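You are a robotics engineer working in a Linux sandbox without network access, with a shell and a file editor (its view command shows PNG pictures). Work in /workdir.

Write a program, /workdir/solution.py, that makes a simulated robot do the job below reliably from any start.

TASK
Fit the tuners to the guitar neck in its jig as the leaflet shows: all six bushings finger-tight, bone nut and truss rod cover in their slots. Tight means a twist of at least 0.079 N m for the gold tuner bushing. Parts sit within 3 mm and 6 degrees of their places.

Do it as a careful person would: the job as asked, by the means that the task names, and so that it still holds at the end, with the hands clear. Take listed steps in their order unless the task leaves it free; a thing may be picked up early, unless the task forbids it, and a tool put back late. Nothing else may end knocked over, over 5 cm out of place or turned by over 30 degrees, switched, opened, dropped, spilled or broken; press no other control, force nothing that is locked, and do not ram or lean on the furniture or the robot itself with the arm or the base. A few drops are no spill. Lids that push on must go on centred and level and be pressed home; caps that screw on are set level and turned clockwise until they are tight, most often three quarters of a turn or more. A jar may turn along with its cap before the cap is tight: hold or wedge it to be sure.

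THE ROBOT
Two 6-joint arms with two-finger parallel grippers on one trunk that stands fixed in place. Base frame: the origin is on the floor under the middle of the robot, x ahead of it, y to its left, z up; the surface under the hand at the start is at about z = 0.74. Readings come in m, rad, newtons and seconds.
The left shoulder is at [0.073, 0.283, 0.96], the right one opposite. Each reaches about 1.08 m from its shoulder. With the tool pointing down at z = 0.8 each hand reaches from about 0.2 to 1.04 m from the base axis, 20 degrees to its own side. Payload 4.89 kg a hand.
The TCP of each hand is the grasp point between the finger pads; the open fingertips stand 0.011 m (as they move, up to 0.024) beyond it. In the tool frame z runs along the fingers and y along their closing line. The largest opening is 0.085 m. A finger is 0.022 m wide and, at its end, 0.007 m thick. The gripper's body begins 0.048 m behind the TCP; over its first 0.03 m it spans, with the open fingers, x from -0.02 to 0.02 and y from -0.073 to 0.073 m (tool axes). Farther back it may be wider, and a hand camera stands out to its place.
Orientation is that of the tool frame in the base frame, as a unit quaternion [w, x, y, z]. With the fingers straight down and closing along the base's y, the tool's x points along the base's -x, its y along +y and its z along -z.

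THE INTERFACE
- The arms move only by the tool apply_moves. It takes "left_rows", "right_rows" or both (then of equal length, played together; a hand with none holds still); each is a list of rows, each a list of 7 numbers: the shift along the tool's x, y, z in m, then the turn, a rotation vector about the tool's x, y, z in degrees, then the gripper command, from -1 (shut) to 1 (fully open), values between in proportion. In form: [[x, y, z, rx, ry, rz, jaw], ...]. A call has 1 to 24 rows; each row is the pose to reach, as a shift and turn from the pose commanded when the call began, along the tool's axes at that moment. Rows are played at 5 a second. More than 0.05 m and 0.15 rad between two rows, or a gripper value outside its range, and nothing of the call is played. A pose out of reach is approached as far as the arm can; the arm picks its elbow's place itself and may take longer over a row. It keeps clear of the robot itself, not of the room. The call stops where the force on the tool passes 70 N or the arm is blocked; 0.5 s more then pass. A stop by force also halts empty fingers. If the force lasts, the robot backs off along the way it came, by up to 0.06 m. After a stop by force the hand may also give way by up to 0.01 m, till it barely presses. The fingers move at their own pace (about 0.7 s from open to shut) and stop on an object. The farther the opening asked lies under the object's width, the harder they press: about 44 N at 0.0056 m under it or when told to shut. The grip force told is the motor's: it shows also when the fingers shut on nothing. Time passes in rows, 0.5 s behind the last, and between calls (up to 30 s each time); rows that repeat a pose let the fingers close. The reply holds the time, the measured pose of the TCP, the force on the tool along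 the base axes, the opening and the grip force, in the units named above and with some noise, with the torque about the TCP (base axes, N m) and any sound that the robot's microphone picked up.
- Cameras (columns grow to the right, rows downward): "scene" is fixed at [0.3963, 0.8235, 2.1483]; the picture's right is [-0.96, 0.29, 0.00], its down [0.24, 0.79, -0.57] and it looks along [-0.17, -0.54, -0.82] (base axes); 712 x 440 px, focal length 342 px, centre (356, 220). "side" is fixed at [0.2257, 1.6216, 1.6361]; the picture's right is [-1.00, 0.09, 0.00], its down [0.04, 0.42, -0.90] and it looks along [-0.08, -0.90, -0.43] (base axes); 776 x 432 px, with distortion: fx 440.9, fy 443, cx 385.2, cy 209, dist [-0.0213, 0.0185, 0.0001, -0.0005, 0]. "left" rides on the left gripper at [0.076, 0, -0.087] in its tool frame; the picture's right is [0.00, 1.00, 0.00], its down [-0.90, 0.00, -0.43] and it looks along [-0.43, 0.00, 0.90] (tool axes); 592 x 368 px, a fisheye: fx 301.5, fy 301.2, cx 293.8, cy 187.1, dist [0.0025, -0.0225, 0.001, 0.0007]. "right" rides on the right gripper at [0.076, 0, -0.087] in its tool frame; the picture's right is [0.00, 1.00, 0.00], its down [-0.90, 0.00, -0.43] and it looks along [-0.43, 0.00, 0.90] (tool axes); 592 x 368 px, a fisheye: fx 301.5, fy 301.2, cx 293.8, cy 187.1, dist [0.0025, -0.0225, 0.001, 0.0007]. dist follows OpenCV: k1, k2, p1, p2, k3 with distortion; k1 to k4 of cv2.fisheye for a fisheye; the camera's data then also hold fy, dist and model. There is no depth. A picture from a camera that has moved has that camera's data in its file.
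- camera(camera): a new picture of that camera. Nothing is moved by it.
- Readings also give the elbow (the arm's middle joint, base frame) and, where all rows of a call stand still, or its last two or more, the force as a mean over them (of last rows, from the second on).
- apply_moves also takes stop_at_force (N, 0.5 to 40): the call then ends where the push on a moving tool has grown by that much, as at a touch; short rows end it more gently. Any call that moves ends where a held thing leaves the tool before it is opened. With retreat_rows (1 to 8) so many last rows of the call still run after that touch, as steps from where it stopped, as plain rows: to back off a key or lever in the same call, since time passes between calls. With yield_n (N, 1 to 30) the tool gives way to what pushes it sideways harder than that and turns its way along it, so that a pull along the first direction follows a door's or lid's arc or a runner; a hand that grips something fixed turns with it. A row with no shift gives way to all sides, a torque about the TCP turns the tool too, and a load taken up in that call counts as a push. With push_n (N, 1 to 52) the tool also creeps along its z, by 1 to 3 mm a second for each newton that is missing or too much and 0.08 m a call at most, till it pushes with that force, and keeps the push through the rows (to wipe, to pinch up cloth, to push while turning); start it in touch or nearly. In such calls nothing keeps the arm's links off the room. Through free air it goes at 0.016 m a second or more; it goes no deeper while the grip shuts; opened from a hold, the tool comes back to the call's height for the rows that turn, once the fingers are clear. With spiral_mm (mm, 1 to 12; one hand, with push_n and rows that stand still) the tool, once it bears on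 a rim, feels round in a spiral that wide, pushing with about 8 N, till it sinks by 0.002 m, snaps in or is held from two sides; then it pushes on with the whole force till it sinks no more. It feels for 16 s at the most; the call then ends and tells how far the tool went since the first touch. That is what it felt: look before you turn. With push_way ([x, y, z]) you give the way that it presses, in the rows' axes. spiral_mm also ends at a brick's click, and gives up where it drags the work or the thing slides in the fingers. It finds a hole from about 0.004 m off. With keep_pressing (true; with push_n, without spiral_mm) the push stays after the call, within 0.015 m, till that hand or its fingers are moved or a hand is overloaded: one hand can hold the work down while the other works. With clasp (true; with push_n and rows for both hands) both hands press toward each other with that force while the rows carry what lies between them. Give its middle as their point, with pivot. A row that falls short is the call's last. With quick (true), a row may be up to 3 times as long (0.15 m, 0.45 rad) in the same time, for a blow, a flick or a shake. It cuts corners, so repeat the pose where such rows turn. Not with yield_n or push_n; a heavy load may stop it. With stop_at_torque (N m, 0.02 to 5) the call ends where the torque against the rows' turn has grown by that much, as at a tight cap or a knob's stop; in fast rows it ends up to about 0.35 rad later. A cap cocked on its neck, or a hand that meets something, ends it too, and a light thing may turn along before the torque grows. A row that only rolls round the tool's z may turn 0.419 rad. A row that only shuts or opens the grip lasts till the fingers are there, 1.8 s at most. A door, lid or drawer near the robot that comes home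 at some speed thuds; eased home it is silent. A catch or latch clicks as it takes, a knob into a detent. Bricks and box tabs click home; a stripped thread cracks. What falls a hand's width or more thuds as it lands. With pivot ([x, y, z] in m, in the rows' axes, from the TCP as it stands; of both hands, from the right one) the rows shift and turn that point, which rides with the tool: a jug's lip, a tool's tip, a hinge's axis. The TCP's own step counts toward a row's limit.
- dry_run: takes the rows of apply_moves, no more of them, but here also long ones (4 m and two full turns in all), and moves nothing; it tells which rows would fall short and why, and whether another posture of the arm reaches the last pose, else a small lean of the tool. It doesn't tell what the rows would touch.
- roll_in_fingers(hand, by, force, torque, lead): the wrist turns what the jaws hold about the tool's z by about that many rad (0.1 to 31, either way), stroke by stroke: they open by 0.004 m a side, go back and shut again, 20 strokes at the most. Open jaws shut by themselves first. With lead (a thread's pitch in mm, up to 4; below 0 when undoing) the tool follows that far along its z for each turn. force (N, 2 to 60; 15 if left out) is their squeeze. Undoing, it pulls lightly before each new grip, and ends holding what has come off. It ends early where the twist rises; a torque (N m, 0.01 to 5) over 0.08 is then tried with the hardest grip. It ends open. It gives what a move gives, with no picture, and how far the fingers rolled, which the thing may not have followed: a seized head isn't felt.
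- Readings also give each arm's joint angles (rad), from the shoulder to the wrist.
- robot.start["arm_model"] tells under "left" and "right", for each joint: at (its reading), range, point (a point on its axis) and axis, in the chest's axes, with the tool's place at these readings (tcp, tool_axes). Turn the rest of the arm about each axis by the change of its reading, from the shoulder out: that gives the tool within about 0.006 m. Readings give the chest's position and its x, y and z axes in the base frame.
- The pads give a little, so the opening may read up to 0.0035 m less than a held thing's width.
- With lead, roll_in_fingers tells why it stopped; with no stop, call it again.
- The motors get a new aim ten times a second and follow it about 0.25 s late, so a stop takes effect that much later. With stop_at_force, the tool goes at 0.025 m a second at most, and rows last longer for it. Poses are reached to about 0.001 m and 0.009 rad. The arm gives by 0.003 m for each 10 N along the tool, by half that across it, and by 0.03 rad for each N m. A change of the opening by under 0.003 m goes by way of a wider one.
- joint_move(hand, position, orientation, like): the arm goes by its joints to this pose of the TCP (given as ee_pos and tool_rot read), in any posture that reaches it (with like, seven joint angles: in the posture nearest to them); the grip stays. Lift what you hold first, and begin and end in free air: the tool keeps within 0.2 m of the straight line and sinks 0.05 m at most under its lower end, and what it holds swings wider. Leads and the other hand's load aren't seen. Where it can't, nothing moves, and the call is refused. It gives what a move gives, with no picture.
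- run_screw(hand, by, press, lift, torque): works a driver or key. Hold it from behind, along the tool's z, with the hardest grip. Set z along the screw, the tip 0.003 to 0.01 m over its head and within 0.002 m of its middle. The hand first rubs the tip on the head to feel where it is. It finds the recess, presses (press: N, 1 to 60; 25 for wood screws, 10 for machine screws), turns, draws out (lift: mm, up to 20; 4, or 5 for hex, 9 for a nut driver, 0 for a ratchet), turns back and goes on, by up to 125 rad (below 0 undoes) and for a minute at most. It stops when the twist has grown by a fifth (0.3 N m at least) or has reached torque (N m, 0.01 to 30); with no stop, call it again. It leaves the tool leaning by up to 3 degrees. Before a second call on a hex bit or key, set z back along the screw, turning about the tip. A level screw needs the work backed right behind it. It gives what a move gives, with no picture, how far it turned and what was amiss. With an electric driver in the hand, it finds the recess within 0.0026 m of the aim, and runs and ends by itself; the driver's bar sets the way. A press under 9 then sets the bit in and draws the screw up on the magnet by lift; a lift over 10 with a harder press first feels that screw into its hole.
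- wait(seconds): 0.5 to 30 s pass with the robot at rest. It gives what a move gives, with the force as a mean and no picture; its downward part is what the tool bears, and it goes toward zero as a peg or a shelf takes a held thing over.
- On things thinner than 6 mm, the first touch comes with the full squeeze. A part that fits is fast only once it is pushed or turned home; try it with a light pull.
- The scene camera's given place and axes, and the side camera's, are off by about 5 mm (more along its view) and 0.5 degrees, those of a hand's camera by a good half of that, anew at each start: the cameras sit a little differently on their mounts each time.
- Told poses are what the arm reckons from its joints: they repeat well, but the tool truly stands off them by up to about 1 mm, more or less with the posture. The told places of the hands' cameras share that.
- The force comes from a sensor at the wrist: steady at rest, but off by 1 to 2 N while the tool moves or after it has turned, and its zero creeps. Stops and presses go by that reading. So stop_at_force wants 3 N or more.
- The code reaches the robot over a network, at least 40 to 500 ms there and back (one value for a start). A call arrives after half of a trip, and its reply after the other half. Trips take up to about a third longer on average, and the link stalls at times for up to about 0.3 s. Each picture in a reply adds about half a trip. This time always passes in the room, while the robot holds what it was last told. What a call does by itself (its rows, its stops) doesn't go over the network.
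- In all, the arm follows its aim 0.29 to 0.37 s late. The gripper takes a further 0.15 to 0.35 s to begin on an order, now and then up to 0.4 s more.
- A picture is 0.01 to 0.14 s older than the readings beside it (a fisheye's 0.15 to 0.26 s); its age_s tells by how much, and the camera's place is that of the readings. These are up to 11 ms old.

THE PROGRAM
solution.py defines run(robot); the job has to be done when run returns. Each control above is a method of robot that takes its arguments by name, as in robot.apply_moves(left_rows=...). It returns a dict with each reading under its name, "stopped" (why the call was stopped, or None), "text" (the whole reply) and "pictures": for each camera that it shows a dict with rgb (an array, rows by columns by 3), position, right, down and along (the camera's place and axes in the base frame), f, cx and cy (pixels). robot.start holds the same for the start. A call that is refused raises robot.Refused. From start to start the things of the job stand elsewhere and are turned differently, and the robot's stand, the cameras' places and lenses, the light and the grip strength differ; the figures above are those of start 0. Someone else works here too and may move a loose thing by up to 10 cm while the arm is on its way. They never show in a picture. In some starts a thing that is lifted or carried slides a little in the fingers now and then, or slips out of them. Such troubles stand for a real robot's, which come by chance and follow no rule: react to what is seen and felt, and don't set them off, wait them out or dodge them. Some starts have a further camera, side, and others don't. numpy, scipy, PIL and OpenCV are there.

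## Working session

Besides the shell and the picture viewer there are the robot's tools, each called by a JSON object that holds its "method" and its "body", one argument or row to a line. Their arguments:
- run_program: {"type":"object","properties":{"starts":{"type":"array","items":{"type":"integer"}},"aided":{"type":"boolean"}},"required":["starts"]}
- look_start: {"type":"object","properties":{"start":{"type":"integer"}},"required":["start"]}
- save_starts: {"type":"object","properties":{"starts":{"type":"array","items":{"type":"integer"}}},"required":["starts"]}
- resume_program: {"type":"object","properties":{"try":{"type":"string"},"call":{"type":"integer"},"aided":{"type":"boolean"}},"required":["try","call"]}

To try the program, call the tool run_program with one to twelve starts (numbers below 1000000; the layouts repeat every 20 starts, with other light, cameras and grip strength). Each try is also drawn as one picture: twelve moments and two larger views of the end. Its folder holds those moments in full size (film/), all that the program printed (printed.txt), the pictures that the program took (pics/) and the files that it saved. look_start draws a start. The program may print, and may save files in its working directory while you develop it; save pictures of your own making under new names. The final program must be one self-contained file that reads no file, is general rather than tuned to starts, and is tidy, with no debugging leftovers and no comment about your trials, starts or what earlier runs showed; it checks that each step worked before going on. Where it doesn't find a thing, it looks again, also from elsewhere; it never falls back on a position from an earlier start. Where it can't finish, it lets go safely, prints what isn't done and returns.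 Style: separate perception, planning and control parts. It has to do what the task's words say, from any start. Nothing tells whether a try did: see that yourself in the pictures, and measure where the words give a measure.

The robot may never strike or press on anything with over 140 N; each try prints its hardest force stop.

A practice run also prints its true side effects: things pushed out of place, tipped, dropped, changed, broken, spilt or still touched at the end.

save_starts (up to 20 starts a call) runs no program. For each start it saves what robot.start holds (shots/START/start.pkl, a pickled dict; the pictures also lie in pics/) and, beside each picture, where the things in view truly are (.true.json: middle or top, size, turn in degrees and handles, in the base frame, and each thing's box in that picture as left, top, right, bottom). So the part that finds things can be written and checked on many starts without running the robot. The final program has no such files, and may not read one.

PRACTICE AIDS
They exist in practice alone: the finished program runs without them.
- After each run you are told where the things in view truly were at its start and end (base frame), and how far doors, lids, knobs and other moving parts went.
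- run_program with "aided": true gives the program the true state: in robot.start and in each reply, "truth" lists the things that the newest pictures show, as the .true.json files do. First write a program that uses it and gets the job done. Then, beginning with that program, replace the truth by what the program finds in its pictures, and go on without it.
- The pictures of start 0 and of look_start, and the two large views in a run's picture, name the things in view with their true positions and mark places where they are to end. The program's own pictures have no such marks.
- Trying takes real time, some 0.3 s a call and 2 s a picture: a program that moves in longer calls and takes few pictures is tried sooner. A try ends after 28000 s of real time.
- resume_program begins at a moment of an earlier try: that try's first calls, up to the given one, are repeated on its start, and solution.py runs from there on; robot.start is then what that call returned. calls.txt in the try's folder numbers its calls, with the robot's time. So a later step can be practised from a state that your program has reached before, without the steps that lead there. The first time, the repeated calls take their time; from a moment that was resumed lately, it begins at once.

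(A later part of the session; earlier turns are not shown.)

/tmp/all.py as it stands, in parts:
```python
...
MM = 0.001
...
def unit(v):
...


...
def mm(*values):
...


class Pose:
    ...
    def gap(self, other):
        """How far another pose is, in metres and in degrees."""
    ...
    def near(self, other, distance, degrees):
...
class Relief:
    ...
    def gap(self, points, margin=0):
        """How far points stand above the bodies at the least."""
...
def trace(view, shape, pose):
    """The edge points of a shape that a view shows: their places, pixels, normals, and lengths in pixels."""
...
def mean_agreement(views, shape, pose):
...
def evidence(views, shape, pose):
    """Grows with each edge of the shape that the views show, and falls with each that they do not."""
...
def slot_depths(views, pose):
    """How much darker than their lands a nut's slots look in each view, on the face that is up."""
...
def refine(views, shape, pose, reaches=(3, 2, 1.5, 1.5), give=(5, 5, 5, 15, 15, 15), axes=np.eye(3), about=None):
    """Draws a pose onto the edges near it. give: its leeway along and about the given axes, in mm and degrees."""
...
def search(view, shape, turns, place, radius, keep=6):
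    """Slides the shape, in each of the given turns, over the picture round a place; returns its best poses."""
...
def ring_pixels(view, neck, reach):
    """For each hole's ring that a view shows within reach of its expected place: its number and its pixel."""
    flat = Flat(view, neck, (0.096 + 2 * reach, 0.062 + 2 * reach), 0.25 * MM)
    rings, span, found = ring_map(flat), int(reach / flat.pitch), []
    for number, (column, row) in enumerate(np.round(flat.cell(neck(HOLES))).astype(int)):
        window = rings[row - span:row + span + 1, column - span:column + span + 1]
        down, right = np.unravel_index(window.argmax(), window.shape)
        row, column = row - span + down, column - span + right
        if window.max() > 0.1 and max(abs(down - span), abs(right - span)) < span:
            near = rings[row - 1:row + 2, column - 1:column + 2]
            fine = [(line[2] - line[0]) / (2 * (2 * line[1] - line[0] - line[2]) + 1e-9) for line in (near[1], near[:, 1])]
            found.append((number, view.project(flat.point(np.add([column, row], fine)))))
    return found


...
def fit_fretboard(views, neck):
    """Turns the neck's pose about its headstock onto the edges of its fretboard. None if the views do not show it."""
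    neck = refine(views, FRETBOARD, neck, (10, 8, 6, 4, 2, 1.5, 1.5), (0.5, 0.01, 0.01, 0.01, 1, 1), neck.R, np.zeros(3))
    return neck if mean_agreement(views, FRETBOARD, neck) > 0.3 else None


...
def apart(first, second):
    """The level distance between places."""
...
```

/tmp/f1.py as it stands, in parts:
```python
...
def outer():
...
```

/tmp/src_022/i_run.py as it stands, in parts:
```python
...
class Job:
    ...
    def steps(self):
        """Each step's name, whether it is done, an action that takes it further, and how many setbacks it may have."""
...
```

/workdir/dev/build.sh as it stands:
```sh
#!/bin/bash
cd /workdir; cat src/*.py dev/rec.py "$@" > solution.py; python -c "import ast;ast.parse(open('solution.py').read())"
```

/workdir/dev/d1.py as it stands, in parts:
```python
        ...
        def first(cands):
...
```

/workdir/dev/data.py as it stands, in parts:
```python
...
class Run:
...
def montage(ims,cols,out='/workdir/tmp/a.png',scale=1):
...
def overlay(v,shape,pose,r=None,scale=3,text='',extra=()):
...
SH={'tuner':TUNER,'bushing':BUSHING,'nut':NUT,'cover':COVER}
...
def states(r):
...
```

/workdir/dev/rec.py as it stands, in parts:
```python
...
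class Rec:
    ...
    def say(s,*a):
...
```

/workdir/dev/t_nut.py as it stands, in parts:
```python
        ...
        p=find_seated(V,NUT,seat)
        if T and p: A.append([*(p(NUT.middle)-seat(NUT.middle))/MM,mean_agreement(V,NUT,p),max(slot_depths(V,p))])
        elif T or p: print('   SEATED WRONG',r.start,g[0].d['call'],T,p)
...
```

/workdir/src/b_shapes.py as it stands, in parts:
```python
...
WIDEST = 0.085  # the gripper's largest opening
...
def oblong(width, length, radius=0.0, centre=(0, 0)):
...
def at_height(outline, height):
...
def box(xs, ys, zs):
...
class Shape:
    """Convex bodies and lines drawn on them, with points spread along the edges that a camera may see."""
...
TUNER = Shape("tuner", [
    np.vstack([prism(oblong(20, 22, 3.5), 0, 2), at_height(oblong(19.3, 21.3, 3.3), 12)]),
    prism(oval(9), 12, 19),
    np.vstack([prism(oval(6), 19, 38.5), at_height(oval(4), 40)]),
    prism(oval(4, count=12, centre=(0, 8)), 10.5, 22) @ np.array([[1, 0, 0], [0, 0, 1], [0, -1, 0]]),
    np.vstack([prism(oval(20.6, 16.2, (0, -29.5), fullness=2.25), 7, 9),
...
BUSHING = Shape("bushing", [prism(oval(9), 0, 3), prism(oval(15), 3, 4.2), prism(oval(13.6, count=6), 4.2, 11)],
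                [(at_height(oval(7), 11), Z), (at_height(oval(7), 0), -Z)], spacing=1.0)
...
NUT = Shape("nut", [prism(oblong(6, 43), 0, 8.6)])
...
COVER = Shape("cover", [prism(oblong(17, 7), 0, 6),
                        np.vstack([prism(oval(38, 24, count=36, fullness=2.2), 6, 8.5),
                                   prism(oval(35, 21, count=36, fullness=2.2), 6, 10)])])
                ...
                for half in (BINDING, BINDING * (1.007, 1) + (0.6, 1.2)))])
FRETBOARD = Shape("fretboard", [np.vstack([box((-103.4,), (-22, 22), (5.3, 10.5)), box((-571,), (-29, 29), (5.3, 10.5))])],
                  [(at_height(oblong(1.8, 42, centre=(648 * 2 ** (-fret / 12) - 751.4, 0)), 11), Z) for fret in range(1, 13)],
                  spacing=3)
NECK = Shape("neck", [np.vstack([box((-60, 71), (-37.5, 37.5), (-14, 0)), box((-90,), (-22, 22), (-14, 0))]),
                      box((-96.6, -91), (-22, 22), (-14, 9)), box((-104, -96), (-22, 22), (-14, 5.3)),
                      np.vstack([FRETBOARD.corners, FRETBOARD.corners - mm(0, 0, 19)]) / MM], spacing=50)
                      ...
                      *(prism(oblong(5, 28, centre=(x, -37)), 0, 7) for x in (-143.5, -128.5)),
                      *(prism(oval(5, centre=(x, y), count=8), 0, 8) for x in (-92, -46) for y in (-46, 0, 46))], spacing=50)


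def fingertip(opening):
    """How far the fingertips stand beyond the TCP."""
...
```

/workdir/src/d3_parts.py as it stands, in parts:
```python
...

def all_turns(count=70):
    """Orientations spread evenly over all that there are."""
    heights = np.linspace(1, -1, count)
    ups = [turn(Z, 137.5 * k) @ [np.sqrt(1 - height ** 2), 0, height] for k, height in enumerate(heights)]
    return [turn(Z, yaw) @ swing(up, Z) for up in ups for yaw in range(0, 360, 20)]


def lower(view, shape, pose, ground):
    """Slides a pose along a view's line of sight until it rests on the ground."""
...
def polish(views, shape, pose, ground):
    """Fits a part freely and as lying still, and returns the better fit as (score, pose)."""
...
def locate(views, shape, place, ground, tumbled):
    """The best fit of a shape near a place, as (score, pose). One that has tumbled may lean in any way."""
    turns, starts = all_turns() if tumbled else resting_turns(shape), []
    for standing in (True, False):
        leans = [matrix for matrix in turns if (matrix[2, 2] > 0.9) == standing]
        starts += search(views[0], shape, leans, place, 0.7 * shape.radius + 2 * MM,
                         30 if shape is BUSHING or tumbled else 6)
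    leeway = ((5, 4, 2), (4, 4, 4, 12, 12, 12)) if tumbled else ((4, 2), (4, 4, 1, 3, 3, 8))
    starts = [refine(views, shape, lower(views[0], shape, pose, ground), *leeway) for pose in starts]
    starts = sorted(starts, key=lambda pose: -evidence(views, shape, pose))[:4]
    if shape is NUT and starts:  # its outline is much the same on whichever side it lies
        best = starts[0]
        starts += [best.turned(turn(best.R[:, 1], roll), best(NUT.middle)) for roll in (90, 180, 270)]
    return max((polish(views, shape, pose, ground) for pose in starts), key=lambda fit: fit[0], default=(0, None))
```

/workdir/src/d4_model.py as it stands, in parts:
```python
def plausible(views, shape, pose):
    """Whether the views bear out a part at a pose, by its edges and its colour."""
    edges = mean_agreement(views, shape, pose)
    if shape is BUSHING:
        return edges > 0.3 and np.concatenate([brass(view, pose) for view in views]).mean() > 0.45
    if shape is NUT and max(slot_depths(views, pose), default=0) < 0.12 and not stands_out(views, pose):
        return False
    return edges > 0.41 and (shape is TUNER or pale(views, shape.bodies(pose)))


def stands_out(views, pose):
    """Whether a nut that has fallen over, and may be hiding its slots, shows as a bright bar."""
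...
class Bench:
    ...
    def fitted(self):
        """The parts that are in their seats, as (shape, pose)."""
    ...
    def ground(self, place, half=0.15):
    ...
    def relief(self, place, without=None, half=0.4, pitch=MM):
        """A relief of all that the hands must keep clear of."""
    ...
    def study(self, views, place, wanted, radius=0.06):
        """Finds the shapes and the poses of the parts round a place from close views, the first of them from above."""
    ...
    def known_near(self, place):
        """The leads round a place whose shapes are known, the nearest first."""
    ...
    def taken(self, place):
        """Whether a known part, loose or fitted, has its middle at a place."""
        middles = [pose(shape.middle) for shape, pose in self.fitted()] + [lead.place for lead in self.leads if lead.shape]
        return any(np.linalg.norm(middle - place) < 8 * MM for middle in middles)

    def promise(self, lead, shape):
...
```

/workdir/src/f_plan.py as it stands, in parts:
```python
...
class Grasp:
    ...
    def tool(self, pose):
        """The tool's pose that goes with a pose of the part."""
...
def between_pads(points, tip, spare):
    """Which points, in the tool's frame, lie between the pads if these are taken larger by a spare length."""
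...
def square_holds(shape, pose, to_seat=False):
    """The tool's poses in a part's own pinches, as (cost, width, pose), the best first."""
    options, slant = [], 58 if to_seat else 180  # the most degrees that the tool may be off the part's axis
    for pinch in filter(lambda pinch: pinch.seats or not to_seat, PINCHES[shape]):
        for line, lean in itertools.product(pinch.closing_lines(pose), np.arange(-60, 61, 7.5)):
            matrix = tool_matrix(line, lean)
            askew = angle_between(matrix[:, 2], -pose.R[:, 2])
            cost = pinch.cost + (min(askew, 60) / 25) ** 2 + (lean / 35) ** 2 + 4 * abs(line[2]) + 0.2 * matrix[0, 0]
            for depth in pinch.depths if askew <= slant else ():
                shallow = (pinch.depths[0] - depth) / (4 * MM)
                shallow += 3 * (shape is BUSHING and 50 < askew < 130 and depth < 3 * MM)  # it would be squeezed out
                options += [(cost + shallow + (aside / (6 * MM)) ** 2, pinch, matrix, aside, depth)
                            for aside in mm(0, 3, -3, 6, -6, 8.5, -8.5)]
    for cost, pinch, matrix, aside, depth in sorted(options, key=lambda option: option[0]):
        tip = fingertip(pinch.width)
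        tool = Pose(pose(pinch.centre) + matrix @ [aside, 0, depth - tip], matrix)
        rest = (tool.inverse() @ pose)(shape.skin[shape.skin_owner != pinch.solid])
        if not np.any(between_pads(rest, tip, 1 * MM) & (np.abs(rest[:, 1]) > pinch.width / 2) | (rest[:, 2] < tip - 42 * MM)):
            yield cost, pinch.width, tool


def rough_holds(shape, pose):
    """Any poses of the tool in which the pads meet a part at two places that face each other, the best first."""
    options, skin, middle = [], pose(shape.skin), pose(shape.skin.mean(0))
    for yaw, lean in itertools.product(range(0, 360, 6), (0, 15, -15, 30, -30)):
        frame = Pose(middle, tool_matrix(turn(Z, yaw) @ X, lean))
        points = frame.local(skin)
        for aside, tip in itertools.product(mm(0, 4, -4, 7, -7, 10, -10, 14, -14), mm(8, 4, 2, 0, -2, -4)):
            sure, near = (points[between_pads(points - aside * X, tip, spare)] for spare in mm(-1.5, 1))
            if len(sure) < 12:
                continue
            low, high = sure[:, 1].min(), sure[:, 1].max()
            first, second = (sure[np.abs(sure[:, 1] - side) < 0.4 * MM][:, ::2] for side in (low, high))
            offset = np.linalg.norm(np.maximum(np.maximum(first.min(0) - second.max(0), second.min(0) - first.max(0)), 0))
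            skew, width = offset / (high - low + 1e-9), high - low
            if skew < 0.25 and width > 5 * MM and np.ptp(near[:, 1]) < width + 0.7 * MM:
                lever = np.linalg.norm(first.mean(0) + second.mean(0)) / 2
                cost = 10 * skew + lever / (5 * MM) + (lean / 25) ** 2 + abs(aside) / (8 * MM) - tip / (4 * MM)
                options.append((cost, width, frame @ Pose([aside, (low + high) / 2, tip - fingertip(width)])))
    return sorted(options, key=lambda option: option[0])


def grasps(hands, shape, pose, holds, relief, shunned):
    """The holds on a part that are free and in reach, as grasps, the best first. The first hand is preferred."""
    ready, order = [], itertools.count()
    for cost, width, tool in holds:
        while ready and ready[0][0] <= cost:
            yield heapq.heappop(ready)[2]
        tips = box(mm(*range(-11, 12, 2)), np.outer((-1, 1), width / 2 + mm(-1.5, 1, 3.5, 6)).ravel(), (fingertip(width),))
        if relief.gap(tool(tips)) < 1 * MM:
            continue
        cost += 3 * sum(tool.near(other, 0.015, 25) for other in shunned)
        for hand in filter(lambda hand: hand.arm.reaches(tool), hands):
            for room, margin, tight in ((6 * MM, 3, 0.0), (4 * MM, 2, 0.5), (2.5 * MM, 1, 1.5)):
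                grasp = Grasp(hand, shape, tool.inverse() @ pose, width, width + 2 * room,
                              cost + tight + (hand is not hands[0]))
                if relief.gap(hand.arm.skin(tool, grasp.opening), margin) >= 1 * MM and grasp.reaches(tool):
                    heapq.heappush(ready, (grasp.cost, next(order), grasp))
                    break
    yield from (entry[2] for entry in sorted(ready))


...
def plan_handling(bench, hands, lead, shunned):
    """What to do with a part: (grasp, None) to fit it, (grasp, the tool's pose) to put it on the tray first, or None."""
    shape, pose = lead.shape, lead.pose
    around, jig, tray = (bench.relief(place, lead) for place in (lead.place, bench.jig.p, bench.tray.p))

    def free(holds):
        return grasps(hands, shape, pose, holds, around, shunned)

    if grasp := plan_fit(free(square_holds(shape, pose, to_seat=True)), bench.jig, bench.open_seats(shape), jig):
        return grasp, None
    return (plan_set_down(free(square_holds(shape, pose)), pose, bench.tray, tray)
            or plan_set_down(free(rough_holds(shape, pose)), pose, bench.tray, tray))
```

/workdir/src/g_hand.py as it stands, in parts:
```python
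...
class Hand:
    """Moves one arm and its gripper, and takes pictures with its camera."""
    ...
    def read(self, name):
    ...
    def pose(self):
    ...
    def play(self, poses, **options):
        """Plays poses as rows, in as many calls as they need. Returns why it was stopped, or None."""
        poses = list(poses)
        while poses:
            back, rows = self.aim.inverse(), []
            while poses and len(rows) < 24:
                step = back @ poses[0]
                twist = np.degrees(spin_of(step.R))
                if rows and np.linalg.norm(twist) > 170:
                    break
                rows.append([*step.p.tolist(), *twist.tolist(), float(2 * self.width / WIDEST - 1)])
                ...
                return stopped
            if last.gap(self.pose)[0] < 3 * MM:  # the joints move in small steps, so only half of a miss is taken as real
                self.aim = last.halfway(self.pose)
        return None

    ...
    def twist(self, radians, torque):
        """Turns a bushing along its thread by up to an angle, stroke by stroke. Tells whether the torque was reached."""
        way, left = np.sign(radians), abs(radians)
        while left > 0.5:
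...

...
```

```bash
cd /workdir && python - <<'E'
def sub(f,a,b):
    s=open(f).read(); assert s.count(a)==1,(f,a,s.count(a)); open(f,'w').write(s.replace(a,b))
sub('src/b_shapes.py','''FRETBOARD = Shape("fretboard", [np.vstack([box((-103.4,), (-22, 22), (5.3, 10.5)), box((-571,), (-29, 29), (5.3, 10.5))])],
                  [(at_height(oblong(1.8, 42, centre=(648 * 2 ** (-fret / 12) - 751.4, 0)), 11), Z) for fret in range(1, 13)],
                  spacing=3)
''','''FRETS = 648 * 2 ** (-np.arange(1, 13) / 12) - 751.4
FRETBOARD = Shape("fretboard",
                  [np.vstack([box((-103.4,), (-22, 22), (5.3, 10.5)), box((-571,), (-29, 29), (5.3, 10.5))])],
                  [(at_height(oblong(1.8, 42, centre=(along, 0)), 11), Z) for along in FRETS], spacing=3)
''')
sub('src/b_shapes.py','''for x in (-92, -46) for y in (-46, 0, 46))], spacing=50)''','''for x in (-92, -46) for y in (-46, 0, 46))],
             spacing=50)''')
sub('src/d2_bench.py','''            fine = [(line[2] - line[0]) / (2 * (2 * line[1] - line[0] - line[2]) + 1e-9) for line in (near[1], near[:, 1])]
''','''            fine = [(after - before) / (2 * (2 * peak - before - after) + 1e-9)
                    for before, peak, after in (near[1], near[:, 1])]
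''')
sub('src/d2_bench.py','''    neck = refine(views, FRETBOARD, neck, (10, 8, 6, 4, 2, 1.5, 1.5), (0.5, 0.01, 0.01, 0.01, 1, 1), neck.R, np.zeros(3))
''','''    give = (0.5, 0.01, 0.01, 0.01, 1, 1)
    neck = refine(views, FRETBOARD, neck, (10, 8, 6, 4, 2, 1.5, 1.5), give, neck.R, np.zeros(3))
''')
sub('src/d4_model.py','''        middles = [pose(shape.middle) for shape, pose in self.fitted()] + [lead.place for lead in self.leads if lead.shape]
        return any(np.linalg.norm(middle - place) < 8 * MM for middle in middles)
''','''        parts = self.fitted() + [(lead.shape, lead.pose) for lead in self.leads if lead.shape]
        return any(np.linalg.norm(pose(shape.middle) - place) < 8 * MM for shape, pose in parts)
''')
sub('src/f_plan.py','''        if not np.any(between_pads(rest, tip, 1 * MM) & (np.abs(rest[:, 1]) > pinch.width / 2) | (rest[:, 2] < tip - 42 * MM)):
''','''        wider = between_pads(rest, tip, 1 * MM) & (np.abs(rest[:, 1]) > pinch.width / 2)
        if not wider.any() and rest[:, 2].min(initial=tip) >= tip - 42 * MM:
''')
sub('src/f_plan.py','''            offset = np.linalg.norm(np.maximum(np.maximum(first.min(0) - second.max(0), second.min(0) - first.max(0)), 0))
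            skew, width = offset / (high - low + 1e-9), high - low
''','''            offset = np.max([first.min(0) - second.max(0), second.min(0) - first.max(0), (0, 0)], axis=0)
            skew, width = np.linalg.norm(offset) / (high - low + 1e-9), high - low
''')
sub('src/f_plan.py','''        tips = box(mm(*range(-11, 12, 2)), np.outer((-1, 1), width / 2 + mm(-1.5, 1, 3.5, 6)).ravel(), (fingertip(width),))
        if relief.gap(tool(tips)) < 1 * MM:
''','''        sides = width / 2 + mm(-1.5, 1, 3.5, 6)
        if relief.gap(tool(box(mm(*range(-11, 12, 2)), [*sides, *-sides], (fingertip(width),)))) < 1 * MM:
''')
sub('src/f_plan.py','''    """What to do with a part: (grasp, None) to fit it, (grasp, the tool's pose) to put it on the tray first, or None."""''','''    """What to do with a part: (grasp, None) to fit it, (grasp, the tool's pose) to lay it on the tray, or None."""''')
sub('src/g_hand.py','''            if last.gap(self.pose)[0] < 3 * MM:  # the joints move in small steps, so only half of a miss is taken as real
''','''            if last.gap(self.pose)[0] < 3 * MM:  # the joints move in small steps, so half of a miss is taken as real
''')
sub('src/g_hand.py','''        """Turns a bushing along its thread by up to an angle, stroke by stroke. Tells whether the torque was reached."""''','''        """Turns a bushing on its thread by up to an angle, stroke by stroke. Tells whether the torque was reached."""''')
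E
awk 'length>120 {print FILENAME": "FNR": "$0}' src/*.py; cat src/*.py > /tmp/all.py; python /tmp/undef.py /tmp/all.py
cat > dev/t_study.py <<'E'
"""replays the studies of a run with the present code; prints parts that are wrong against the truth"""
exec(open('/workdir/dev/data.py').read())
n=bad=0
for f in sorted(sum((glob.glob('/workdir/runs/%s'%a) for a in sys.argv[1:]),[])):
    r=Run(f)
    if len(r.views)<30: continue
    S=states(r); wanted=None; seen=set()
    for l in open(f+'/trace.txt'):
        if m:=re.search(r'> find (\w+)',l): wanted=SH[m[1]]
        if m:=re.search(r'#(\d+)\s+> study \[([V, ]+)\], \[([^\]]+)\]',l):
            call=int(m[1]); place=np.array(m[3].split(),float); key=(wanted.name,*np.round(place[:2]/0.01))
            if key in seen: continue
            seen.add(key)
            i=[k for k,v in enumerate(r.views) if v.d['call']==call][0]; V=sorted(r.views[i+1-m[2].count('V'):i+1],key=lambda v:-unit(v.pose.p-place)[2])
            b=states(r)[max(k for k in S if k<=call)]; before=set(map(id,b.leads)); t=time.time()
            b.study(V,place,wanted); n+=1
            T={(x['name'],tuple(x['centre'])):x for v in V for x in v.truth}.values()
            for L in b.leads:
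                if L.shape and apart(L.place,place)<0.06:
                    tt=[x for x in T if x['name'].endswith(L.shape.name) and np.linalg.norm(x['centre']-L.place)<0.01]
                    e=tt and (np.linalg.norm(tt[0]['centre']-L.place)/MM,abs(tt[0]['tilt']-L.pose.tilt))
                    if not tt or e[0]>3 or e[1]>12: bad+=1; print(r.start,call,'wanted',wanted.name,'got',L.shape.name,L.place,'tilt %.0f'%L.pose.tilt,'s %.2f'%L.strength,'d %.0f'%(apart(L.place,place)/MM),e and np.round(e,1),flush=True)
            miss=[x for x in T if x['name'].endswith(wanted.name) and apart(x['centre'],place)<0.025 and not any(L.shape is wanted for L in b.known_near(place)) and not b.taken(np.array(x['centre']))]
            if miss: print(r.start,call,'MISSED',miss[0]['name'],miss[0]['centre'],miss[0]['tilt'],flush=True)
print(n,bad)
E
(timeout 560 python dev/t_study.py '024_start2*' > /tmp/o1.txt 2>&1 &) ; timeout 560 python dev/t_study.py '024_start3*' > /tmp/o2.txt 2>&1; sleep 10; cat /tmp/o1.txt /tmp/o2.txt
```

```text
undefined set()
unused set()
attrs? set()
30 139 wanted tuner got nut [0.76  0.208 0.753] tilt 90 s 0.03 d 21 []
37 204 MISSED tuner [0.771, 0.092, 0.752] 110
93 1
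```

```bash
cd /workdir && sleep 120; cat /tmp/o1.txt; cat > /tmp/t8.py <<'E'
exec(open('/workdir/dev/data.py').read())
ims=[]
for f,call,place,w in (('024_start37',204,[0.7711,0.0907,0.7539],TUNER),('024_start30',139,None,TUNER)):
    r=Run('runs/'+f); S=states(r)
    if place is None:
        l=[l for l in open(r.folder+'/trace.txt') if '#%d '%call in l and '> study' in l][0]; place=np.array(re.search(r'\], \[([^\]]+)\]',l)[1].split(),float)
    place=np.array(place); i=[k for k,v in enumerate(r.views) if v.d['call']==call][0]; V=sorted(r.views[i-2:i+1],key=lambda v:-unit(v.pose.p-place)[2])
    b=S[max(n for n in S if n<=call)]; ground=b.ground(place)
    sc,p=locate(V,TUNER,place,ground,True); print(sc,p(TUNER.middle),p.tilt,mean_agreement(V,TUNER,p))
    b.study(V,place,w)
    for L in b.leads:
        if apart(L.place,place)<0.06:
            print(L.shape and L.shape.name,L.place,L.strength,L.shape and (mean_agreement(V,L.shape,L.pose),list(slot_depths(V,L.pose)),stands_out(V,L.pose)))
            if L.shape: ims+=[overlay(v,L.shape,L.pose,r=70,scale=2) for v in V]
montage(ims,3)
E
python /tmp/t8.py
```

```text
27 131 wanted tuner got bushing [0.87  0.285 0.757] tilt 46 s 0.22 d 58 [ 2.1 46. ]
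133 1
125.56957924185011 [0.77  0.091 0.753] 114.02800716249816 0.4005277253476013
cover [0.717 0.097 0.756] 0.34513765573501587 (np.float64(0.5803053665778654), [np.float64(0.005175617800929455), np.float64(-0.0031013517639548738)], False)
390.6223583498422 [0.773 0.208 0.76 ] 0.0004204417262519886 0.5259596950533171
nut [0.76  0.208 0.753] 0.032895199954509735 (np.float64(0.4682308071803499), [np.float64(-0.04300946665652372), np.float64(0.1801400329591576), np.float64(0.028672560687466486)], np.False_)
tuner [0.773 0.208 0.76 ] 0.27233079075813293 (np.float64(0.5261186403879596), [np.float64(0.012830808486351764), np.float64(-0.052136954295331606), np.float64(0.05145469213197895)], False)
```

View /workdir/tmp/a.png

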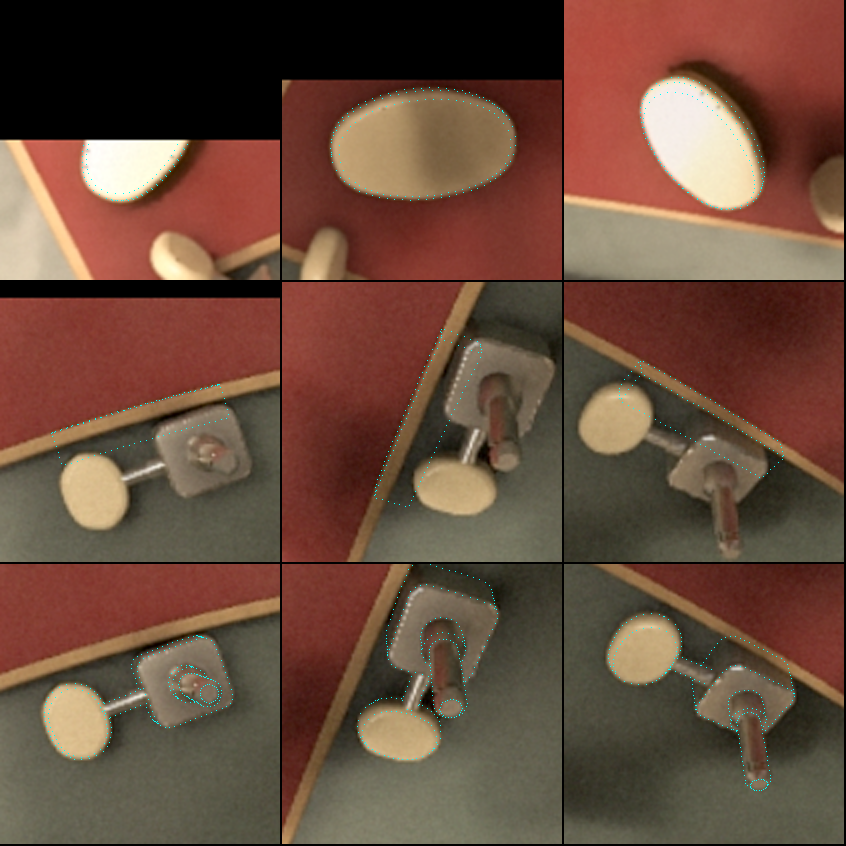

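```bash
cd /workdir && cat > /tmp/t9.py <<'E'
exec(open('/workdir/dev/data.py').read())
r=Run('runs/024_start37'); S=states(r); shape=TUNER
for call,place in ((188,[0.7847,0.1051,0.747]),(204,[0.7711,0.0907,0.7539]),(220,[0.7711,0.0905,0.7538]),(320,[0.7713,0.0905,0.7539])):
    place=np.array(place); i=[k for k,v in enumerate(r.views) if v.d['call']==call][0]; V=sorted(r.views[i-2:i+1],key=lambda v:-unit(v.pose.p-place)[2])
    b=S[max(n for n in S if n<=call)]; ground=b.ground(place)
    for n in (60,70,80,100):
        turns=all_turns(n); st=[]
        for standing in (True,False):
            st+=search(V[0],shape,[m for m in turns if (m[2,2]>0.9)==standing],place,0.7*shape.radius+2*MM,30)
        out=[]
        for reaches,give,again in (((5,4,2),(4,4,4,12,12,12),0),((5,4,2),(4,4,4,12,12,12),1),((8,6,4,3,2),(6,6,6,20,20,20),0),((6,6,4,4,2),(6,6,6,20,20,20),0)):
            s=[refine(V,shape,lower(V[0],shape,p,ground),reaches,give) for p in st]
            s=sorted(s,key=lambda p:-evidence(V,shape,p))[:4]
            if again: s=[refine(V,shape,p,reaches,give) for p in s]
            out.append([round(mean_agreement(V,shape,polish(V,shape,p,ground)[1]),2) for p in s])
        print(call,n,*[[float(x) for x in o] for o in out])
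E
python /tmp/t9.py
```

```text
188 60 [0.55, 0.29, 0.23, 0.23] [0.54, 0.29, 0.23, 0.46] [0.55, 0.54, 0.29, 0.22] [0.54, 0.54, 0.29, 0.22]
188 70 [0.53, 0.32, 0.24, 0.24] [0.55, 0.54, 0.24, 0.24] [0.54, 0.55, 0.55, 0.24] [0.54, 0.55, 0.54, 0.24]
188 80 [0.45, 0.3, 0.24, 0.22] [0.55, 0.3, 0.24, 0.28] [0.55, 0.54, 0.3, 0.24] [0.55, 0.54, 0.3, 0.24]
188 100 [0.55, 0.53, 0.35, 0.3] [0.54, 0.54, 0.55, 0.3] [0.54, 0.54, 0.55, 0.3] [0.54, 0.54, 0.54, 0.3]
204 60 [0.51, 0.43, 0.24, 0.24] [0.51, 0.51, 0.51, 0.24] [0.51, 0.51, 0.51, 0.24] [0.51, 0.51, 0.51, 0.24]
204 70 [0.29, 0.4, 0.31, 0.29] [0.37, 0.52, 0.51, 0.51] [0.52, 0.51, 0.51, 0.51] [0.51, 0.51, 0.52, 0.51]
204 80 [0.52, 0.51, 0.28, 0.2] [0.51, 0.51, 0.29, 0.2] [0.51, 0.51, 0.34, 0.4] [0.51, 0.51, 0.29, 0.33]
204 100 [0.51, 0.51, 0.52, 0.47] [0.51, 0.51, 0.51, 0.51] [0.51, 0.51, 0.51, 0.51] [0.51, 0.51, 0.51, 0.51]
220 60 [0.55, 0.48, 0.25, 0.27] [0.55, 0.55, 0.46, 0.29] [0.55, 0.55, 0.55, 0.26] [0.55, 0.55, 0.54, 0.27]
220 70 [0.31, 0.3, 0.26, 0.25] [0.38, 0.54, 0.29, 0.26] [0.55, 0.54, 0.35, 0.28] [0.55, 0.51, 0.29, 0.25]
220 80 [0.55, 0.28, 0.24, 0.19] [0.55, 0.29, 0.25, 0.19] [0.55, 0.29, 0.25, 0.19] [0.55, 0.29, 0.25, 0.19]
220 100 [0.55, 0.54, 0.55, 0.49] [0.55, 0.55, 0.55, 0.55] [0.55, 0.55, 0.55, 0.55] [0.55, 0.55, 0.55, 0.55]
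320 60 [0.54, 0.43, 0.26, 0.22] [0.54, 0.54, 0.53, 0.22] [0.54, 0.54, 0.54, 0.25] [0.54, 0.54, 0.54, 0.24]
320 70 [0.36, 0.29, 0.32, 0.25] [0.54, 0.3, 0.53, 0.26] [0.54, 0.54, 0.3, 0.42] [0.54, 0.53, 0.3, 0.26]
320 80 [0.54, 0.3, 0.19, 0.18] [0.54, 0.3, 0.2, 0.17] [0.54, 0.3, 0.39, 0.25] [0.54, 0.3, 0.25, 0.22]
320 100 [0.54, 0.54, 0.54, 0.53] [0.54, 0.54, 0.54, 0.54] [0.54, 0.54, 0.54, 0.54] [0.54, 0.54, 0.54, 0.54]
```

```bash
cd /workdir && python - <<'E'
def sub(f,a,b):
    s=open(f).read(); assert s.count(a)==1,(f,a,s.count(a)); open(f,'w').write(s.replace(a,b))
sub('src/d3_parts.py','def all_turns(count=70):','def all_turns():')
sub('src/d3_parts.py','heights = np.linspace(1, -1, count)','heights = np.linspace(1, -1, 100)')
sub('src/d3_parts.py','((5, 4, 2), (4, 4, 4, 12, 12, 12)) if tumbled','((8, 6, 4, 3, 2), (6, 6, 6, 20, 20, 20)) if tumbled')
sub('src/d4_model.py','max(slot_depths(views, pose), default=0) < 0.12 and not','np.median([*slot_depths(views, pose)] or 0) < 0.11 and not')
E
sed -i 's/max(slot_depths(V,p))\])/np.median(list(slot_depths(V,p)))])/' dev/t_nut.py; python dev/t_nut.py 023 024 | grep -v "True$"; sed -n 1,60p dev/x7.py | head -5
```

```text
def run(robot):
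    import time
    e=Ex(robot); L,R=e.L,e.R; nR,bR,nL,bL=load(e); n=upright([0.6502,-0.0057,0.796],90.06)
    t0=time.time()
    L.width=0.021; L.go(L.pose.shifted(Z*0.05),step=0.02)Traceback (most recent call last):
  File "/workdir/dev/t_nut.py", line 17, in <module>
    sc,q=locate(V,NUT,c,gr); alt=max(polish(V,NUT,q.turned(turn(q.R[:,1],k),q(NUT.middle)),gr)[0] for k in(90,180,270))
         ~~~~~~^^^^^^^^^^^^
TypeError: locate() missing 1 required positional argument: 'tumbled'
```

```bash
cd /workdir && sed -i 's/locate(V,NUT,c,gr)/locate(V,NUT,c,gr,False)/' dev/t_nut.py; python dev/t_nut.py 023 024 | grep -v "True$"
```

```text
   SEATED WRONG 39 672 [{'name': 'slotted bone nut', 'centre': [0.7, -0.056, 0.805], 'size': [0.006, 0.043, 0.009], 'yaw': -90.0, 'tilt': 0, 'foot_top_z': [0.8, 0.809]}] None
   SEATED WRONG 23 682 [{'name': 'slotted bone nut', 'centre': [0.801, -0.056, 0.805], 'size': [0.006, 0.043, 0.009], 'yaw': -90.0, 'tilt': 0, 'foot_top_z': [0.8, 0.809]}] None
   SEATED WRONG 24 649 [{'name': 'slotted bone nut', 'centre': [0.701, -0.006, 0.805], 'size': [0.006, 0.043, 0.009], 'yaw': -90.0, 'tilt': 0, 'foot_top_z': [0.8, 0.809]}] None
42 0 [ 0.429  0.276 -0.606  0.626  0.277] [0.58  0.38  0.723 0.08  0.056] [-1.023 -0.647 -1.877  0.428  0.154] [1.687 2.028 0.926 0.753 0.39 ]
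```

```bash
cd /workdir && ls runs | sed 's/_start/ /' | awk '{a[$1]=a[$1]" "$2} END{for(k in a) print k":"a[k]}' | sort | tail -12; for f in runs/0{19,2}*_start*; do [ -f $f/trace.txt ] && grep -h "> recover" $f/trace.txt | awk -v f=$f '{print f, $1, $6}' ; done; sed -n 1,40p runs/024_start37/printed.txt | head -5
```

```text
013: 38
014: 38
015: 38
016: 38
017: 38
018: 38
019: 38
020: 38
021: 38
022: 20 21 22 24 26 28 29 30 31 36 37 39
023: 20 21 24 26 28 29 30 31 32 34 36 39
024: 21 22 23 24 25 26 27 30 33 35 37 38
runs/023_start24 999.8 bushing
runs/023_start28 240.7 tuner
runs/023_start29 351.0 tuner
runs/023_start34 476.9 bushing
runs/023_start36 288.4 tuner
runs/023_start36 364.4 tuner
runs/023_start36 488.1 tuner
runs/023_start36 641.3 tuner
runs/024_start21 2346.6 nut
runs/024_start22 1748.8 bushing
runs/024_start23 326.2 tuner
runs/024_start23 604.8 bushing
runs/024_start35 2010.0 cover
runs/024_start37 149.9 tuner
Setback with the tuners: the left hand was stopped: stopped in row 13 (left hand): the held thing left the tool; the commanded pose is now the measured one
Setback with the tuners: no tuner is in sight
Setback with the tuners: the right hand fell short of its goal
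Setback with the tuners: the right hand fell short of its goal
Setback with the tuners: the right hand fell short of its goal
```

```bash
cd /workdir && cat > dev/drops.py <<'E'

SHORT=1
def SETUP(job,R):
    rng=np.random.default_rng(int(abs(R.start['left_ee_pos'][0]*1e4+R.start['right_ee_pos'][1]*1e6))+SEED); bench=job.observer.bench
    plan={TUNER:set(rng.choice(7,2,replace=False)),BUSHING:set(rng.choice(4,2,replace=False)),NUT:{0},COVER:{0},NECK:{0} if rng.random()<NECK_SHARE else set()}
    count={s:-1 for s in plan}; seen=[]; play=Hand.play
    print('drops',{s.name:sorted(map(int,v)) for s,v in plan.items()})
    def dropping(self,poses,**o):
        g=self.grasp; poses=list(poses)
        if g and 'stop_at_force' not in o and len(poses)>=10 and not any(g is x for x in seen):
            seen.append(g); count[g.shape]+=1
            if count[g.shape] in plan[g.shape]:
                k=int(rng.integers(1,len(poses)-1))
                play(self,poses[:k],**o); R.say('DROP',g.shape.name,'row',k,'of',len(poses))
                self.width=min(g.width+0.02,WIDEST); play(self,(poses[k:]+poses[-1:]*3)[:3],**o)
                self.width=0.0; play(self,[self.aim]*4)
                return 'the held thing left the tool (test)'
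        return play(self,poses,**o)
    Hand.play=dropping
    step=job.steps[3]; step.done=lambda: len(bench.fast[BUSHING])>=3
SEED=0; NECK_SHARE=0.5
E
dev/build.sh dev/drops.py
```

```text
(no output)
```

{"method": "run_program", "body": {
  "starts": [20,21,22,23,25,28,29,31,32,34,37,39],
  "aided": true
}}

```text
start 20: the program ran to its end; ended at 1511 s after 717 calls; force stops 0; side effects: none; picture: runs/025_start20/film.png
truly, at the start (base frame, m): maple guitar neck middle [0.624, -0.249, 0.776], turned -92.0 degrees; tuner middle [0.641, 0.307, 0.76], turned 45.0 degrees; tuner middle [0.809, 0.119, 0.77], turned 60.0 degrees; tuner middle [0.708, 0.253, 0.77], turned 52.0 degrees; tuner middle [0.867, 0.233, 0.77], turned -90.0 degrees; tuner middle [0.702, 0.316, 0.76], turned 24.0 degrees; tuner middle [0.941, 0.206, 0.76], turned 135.0 degrees; slotted bone nut middle [0.614, 0.223, 0.758], turned 0.0 degrees; cream truss rod cover middle [0.787, 0.319, 0.745], turned 58.0 degrees; gold tuner bushing middle [0.613, 0.124, 0.755], turned -104.0 degrees; gold tuner bushing middle [0.793, 0.241, 0.755], turned 19.0 degrees; gold tuner bushing middle [0.847, 0.289, 0.745], turned -61.0 degrees; gold tuner bushing middle [0.923, 0.14, 0.747], turned 5.0 degrees; neck board middle [0.624, -0.255, 0.752], turned -92.0 degrees; tuner jig middle [0.8, -0.262, 0.768], turned -90.0 degrees; red tuner board middle [0.75, 0.187, 0.749], turned -90.0 degrees
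truly, at the end (base frame, m): maple guitar neck middle [0.676, -0.25, 0.766], turned -92.0 degrees; tuner middle [0.834, 0.033, 0.789], turned 92.0 degrees; tuner middle [0.834, -0.044, 0.789], turned 91.0 degrees; tuner middle [0.766, -0.044, 0.789], turned -90.0 degrees; tuner middle [0.766, 0.032, 0.789], turned -90.0 degrees; tuner middle [0.766, -0.006, 0.789], turned -90.0 degrees; tuner middle [0.834, -0.005, 0.789], turned 91.0 degrees; slotted bone nut middle [0.614, 0.223, 0.758], turned 0.0 degrees; cream truss rod cover middle [0.787, 0.319, 0.745], turned 58.0 degrees; gold tuner bushing middle [0.99, 0.352, 0.745], turned -146.0 degrees; gold tuner bushing middle [0.613, 0.124, 0.755], turned -104.0 degrees; gold tuner bushing middle [0.793, 0.241, 0.755], turned 19.0 degrees; gold tuner bushing middle [0.847, 0.289, 0.745], turned -61.0 degrees; gold tuner bushing middle [0.923, 0.14, 0.747], turned 5.0 degrees; gold tuner bushing middle [0.911, 0.083, 0.745], turned 106.0 degrees; neck board middle [0.624, -0.255, 0.752], turned -92.0 degrees
drops {'tuner': [1, 5], 'bushing': [0, 1], 'nut': [0], 'cover': [0], 'neck': [0]}
Setback with the tuners: the tuner is not where it was
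Setback with the tuners: the left hand was stopped: the held thing left the tool (test)
Setback with the tuners: the left hand was stopped: the held thing left the tool (test)
Setback with the neck: the right hand was stopped: the held thing left the tool (test)
Setback with the neck: the neck is not in sight
Setback with the neck: the neck is not in sight
Setback with the neck: the neck is not in sight
Setback with the neck: the neck is not in sight
Setback with the neck: the neck is not in sight
Setback with the neck: the neck is not in sight
Setback with the neck: the neck is not in sight
Setback with the neck: the neck is not in sight
Setback with the neck: the neck is not in sight
Not done: the neck, the bushings, the bone nut, the truss rod cover, the last check
sim 1511 s, calls 717, pics 291, cpu 334, real 2425

start 21: the program ran to its end; ended at 1530 s after 842 calls; force stops 0; side effects: none; picture: runs/025_start21/film.png
truly, at the start (base frame, m): maple guitar neck middle [0.519, -0.21, 0.776], turned -90.0 degrees; tuner middle [0.758, 0.277, 0.77], turned 38.0 degrees; tuner middle [0.621, 0.27, 0.77], turned 101.0 degrees; tuner middle [0.844, 0.304, 0.75], turned -74.0 degrees; tuner middle [0.847, 0.355, 0.76], turned 162.0 degrees; tuner middle [0.526, 0.131, 0.751], turned 92.0 degrees; tuner middle [0.581, 0.206, 0.77], turned 65.0 degrees; slotted bone nut middle [0.514, 0.273, 0.758], turned 0.0 degrees; cream truss rod cover middle [0.461, 0.19, 0.745], turned -17.0 degrees; gold tuner bushing middle [0.607, 0.308, 0.755], turned -136.0 degrees; gold tuner bushing middle [0.599, 0.136, 0.745], turned -98.0 degrees; gold tuner bushing middle [0.968, 0.224, 0.745], turned -178.0 degrees; gold tuner bushing middle [0.668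, 0.318, 0.745], turned 16.0 degrees; gold tuner bushing middle [0.611, -0.03, 0.745], turned 169.0 degrees; gold tuner bushing middle [0.757, 0.341, 0.745], turned 73.0 degrees; neck board middle [0.518, -0.216, 0.752], turned -90.0 degrees
truly, at the end (base frame, m): maple guitar neck middle [0.7, -0.207, 0.794], turned -90.0 degrees; tuner middle [0.666, 0.005, 0.789], turned -90.0 degrees; tuner middle [0.734, 0.005, 0.789], turned 90.0 degrees; tuner middle [0.666, 0.043, 0.789], turned -90.0 degrees; tuner middle [0.734, 0.081, 0.789], turned 90.0 degrees; tuner middle [0.666, 0.081, 0.789], turned -90.0 degrees; tuner middle [0.735, 0.043, 0.789], turned 90.0 degrees; slotted bone nut middle [0.701, -0.057, 0.805], turned -90.0 degrees; cream truss rod cover middle [0.7, -0.025, 0.795], turned -90.0 degrees; gold tuner bushing middle [0.721, 0.005, 0.804], turned -136.0 degrees; gold tuner bushing middle [0.722, 0.043, 0.804], turned -89.0 degrees; gold tuner bushing middle [0.963, 0.22, 0.745], turned -105.0 degrees; gold tuner bushing middle [0.674, 0.104, 0.801], turned -90.0 degrees; gold tuner bushing middle [0.611, -0.03, 0.745], turned 169.0 degrees; gold tuner bushing middle [0.679, 0.005, 0.804], turned 30.0 degrees; neck board middle [0.518, -0.216, 0.752], turned -90.0 degrees
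drops {'tuner': [0, 4], 'bushing': [1, 3], 'nut': [0], 'cover': [0], 'neck': []}
Setback with the tuners: the left hand was stopped: the held thing left the tool (test)
Setback with the tuners: the left hand was stopped: the held thing left the tool (test)
Setback with the tuners: the tuner does not go into its seat
Setback with the bushings: the left hand was stopped: the held thing left the tool (test)
Setback with the bushings: the left hand was stopped: the held thing left the tool (test)
Setback with the bone nut: the left hand was stopped: the held thing left the tool (test)
Setback with the truss rod cover: the left hand was stopped: the held thing left the tool (test)
All is fitted.
sim 1530 s, calls 842, pics 275, cpu 129, real 2429

start 22: the program ran to its end; ended at 2346 s after 1062 calls; force stops 0; side effects: none; picture: runs/025_start22/film.png
truly, at the start (base frame, m): maple guitar neck middle [0.493, -0.387, 0.776], turned -91.0 degrees; tuner middle [0.723, 0.272, 0.76], turned 75.0 degrees; tuner middle [0.759, 0.008, 0.76], turned -116.0 degrees; tuner middle [0.555, 0.234, 0.762], turned -138.0 degrees; tuner middle [0.464, 0.074, 0.771], turned -137.0 degrees; tuner middle [0.467, 0.268, 0.76], turned -129.0 degrees; tuner middle [0.75, -0.094, 0.76], turned 103.0 degrees; slotted bone nut middle [0.464, 0.173, 0.758], turned 0.0 degrees; cream truss rod cover middle [0.679, 0.051, 0.745], turned -161.0 degrees; gold tuner bushing middle [0.91, 0.162, 0.745], turned -161.0 degrees; gold tuner bushing middle [0.532, 0.168, 0.755], turned -56.0 degrees; gold tuner bushing middle [0.607, 0.238, 0.745], turned 35.0 degrees; gold tuner bushing middle [0.406, 0.092, 0.745], turned 38.0 degrees; gold tuner bushing middle [0.735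, 0.155, 0.755], turned -109.0 degrees; gold tuner bushing middle [0.427, 0.172, 0.747], turned 81.0 degrees; tuner jig middle [0.65, -0.312, 0.768], turned -90.0 degrees
truly, at the end (base frame, m): maple guitar neck middle [0.65, -0.306, 0.794], turned -90.0 degrees; tuner middle [0.684, -0.056, 0.789], turned 90.0 degrees; tuner middle [0.615, -0.094, 0.789], turned -90.0 degrees; tuner middle [0.684, -0.018, 0.789], turned 91.0 degrees; tuner middle [0.684, -0.094, 0.789], turned 89.0 degrees; tuner middle [0.616, -0.056, 0.789], turned -91.0 degrees; tuner middle [0.616, -0.018, 0.789], turned -91.0 degrees; slotted bone nut middle [0.65, -0.156, 0.805], turned -90.0 degrees; cream truss rod cover middle [0.64, 0.111, 0.755], turned 144.0 degrees; gold tuner bushing middle [0.91, 0.162, 0.745], turned -161.0 degrees; gold tuner bushing middle [0.532, 0.168, 0.755], turned -56.0 degrees; gold tuner bushing middle [0.628, -0.094, 0.804], turned 30.0 degrees; gold tuner bushing middle [0.429, 0.115, 0.747], turned -56.0 degrees; gold tuner bushing middle [0.67, -0.056, 0.804], turned -148.0 degrees; gold tuner bushing middle [0.671, -0.094, 0.804], turned -131.0 degrees; neck board middle [0.493, -0.393, 0.752], turned -91.0 degrees
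drops {'tuner': [3, 6], 'bushing': [0, 2], 'nut': [0], 'cover': [0], 'neck': [0]}
Setback with the tuners: the left hand was stopped: the held thing left the tool (test)
Setback with the tuners: the left hand was stopped: the held thing left the tool (test)
Setback with the neck: the right hand was stopped: the held thing left the tool (test)
Setback with the neck: the neck did not lie in its place on the jig
Setback with the neck: a tuner has come out of its seat
Setback with the bushings: the left hand was stopped: the held thing left the tool (test)
Setback with the bushings: the left hand was stopped: the held thing left the tool (test)
Setback with the bushings: the bushing has left the fingers
Setback with the bone nut: the left hand was stopped: the held thing left the tool (test)
Setback with the truss rod cover: the left hand was stopped: the held thing left the tool (test)
Setback with the truss rod cover: the fingers closed to 8.0 mm at a cover
Setback with the truss rod cover: the fingers closed to 8.0 mm at a cover
Not done: the truss rod cover, the last check
sim 2345 s, calls 1062, pics 303, cpu 141, real 2968

start 23: the program ran to its end; ended at 3967 s after 2165 calls; force stops 0; side effects: none; picture: runs/025_start23/film.png
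truly, at the start (base frame, m): maple guitar neck middle [0.662, -0.204, 0.776], turned -92.0 degrees; tuner middle [0.796, 0.317, 0.763], turned 44.0 degrees; tuner middle [0.573, 0.295, 0.76], turned 160.0 degrees; tuner middle [0.773, 0.248, 0.77], turned 150.0 degrees; tuner middle [0.652, 0.291, 0.77], turned -13.0 degrees; tuner middle [0.714, 0.338, 0.76], turned -156.0 degrees; tuner middle [0.844, 0.387, 0.76], turned -178.0 degrees; slotted bone nut middle [0.614, 0.273, 0.758], turned 0.0 degrees; cream truss rod cover middle [0.566, 0.224, 0.745], turned -179.0 degrees; gold tuner bushing middle [0.64, 0.367, 0.745], turned -133.0 degrees; gold tuner bushing middle [0.573, -0.063, 0.745], turned -2.0 degrees; gold tuner bushing middle [0.898, 0.327, 0.745], turned 30.0 degrees; neck board middle [0.661, -0.21, 0.752], turned -92.0 degrees; red tuner board middle [0.75, 0.237, 0.749], turned -90.0 degrees; tuner jig middle [0.8, -0.212, 0.768], turned -90.0 degrees
truly, at the end (base frame, m): maple guitar neck middle [0.8, -0.207, 0.794], turned -90.0 degrees; tuner middle [0.834, 0.043, 0.789], turned 90.0 degrees; tuner middle [0.766, 0.081, 0.789], turned -90.0 degrees; tuner middle [0.834, 0.005, 0.789], turned 90.0 degrees; tuner middle [0.766, 0.005, 0.789], turned -90.0 degrees; tuner middle [0.834, 0.081, 0.789], turned 90.0 degrees; tuner middle [0.766, 0.043, 0.789], turned -90.0 degrees; slotted bone nut middle [0.801, -0.057, 0.805], turned -90.0 degrees; cream truss rod cover middle [0.727, 0.025, 0.746], turned 83.0 degrees; gold tuner bushing middle [0.64, 0.367, 0.745], turned -133.0 degrees; gold tuner bushing middle [0.821, 0.005, 0.804], turned -75.0 degrees; gold tuner bushing middle [0.573, -0.063, 0.745], turned -2.0 degrees;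 gold tuner bushing middle [0.779, 0.005, 0.804], turned -105.0 degrees; gold tuner bushing middle [0.821, 0.043, 0.804], turned -73.0 degrees
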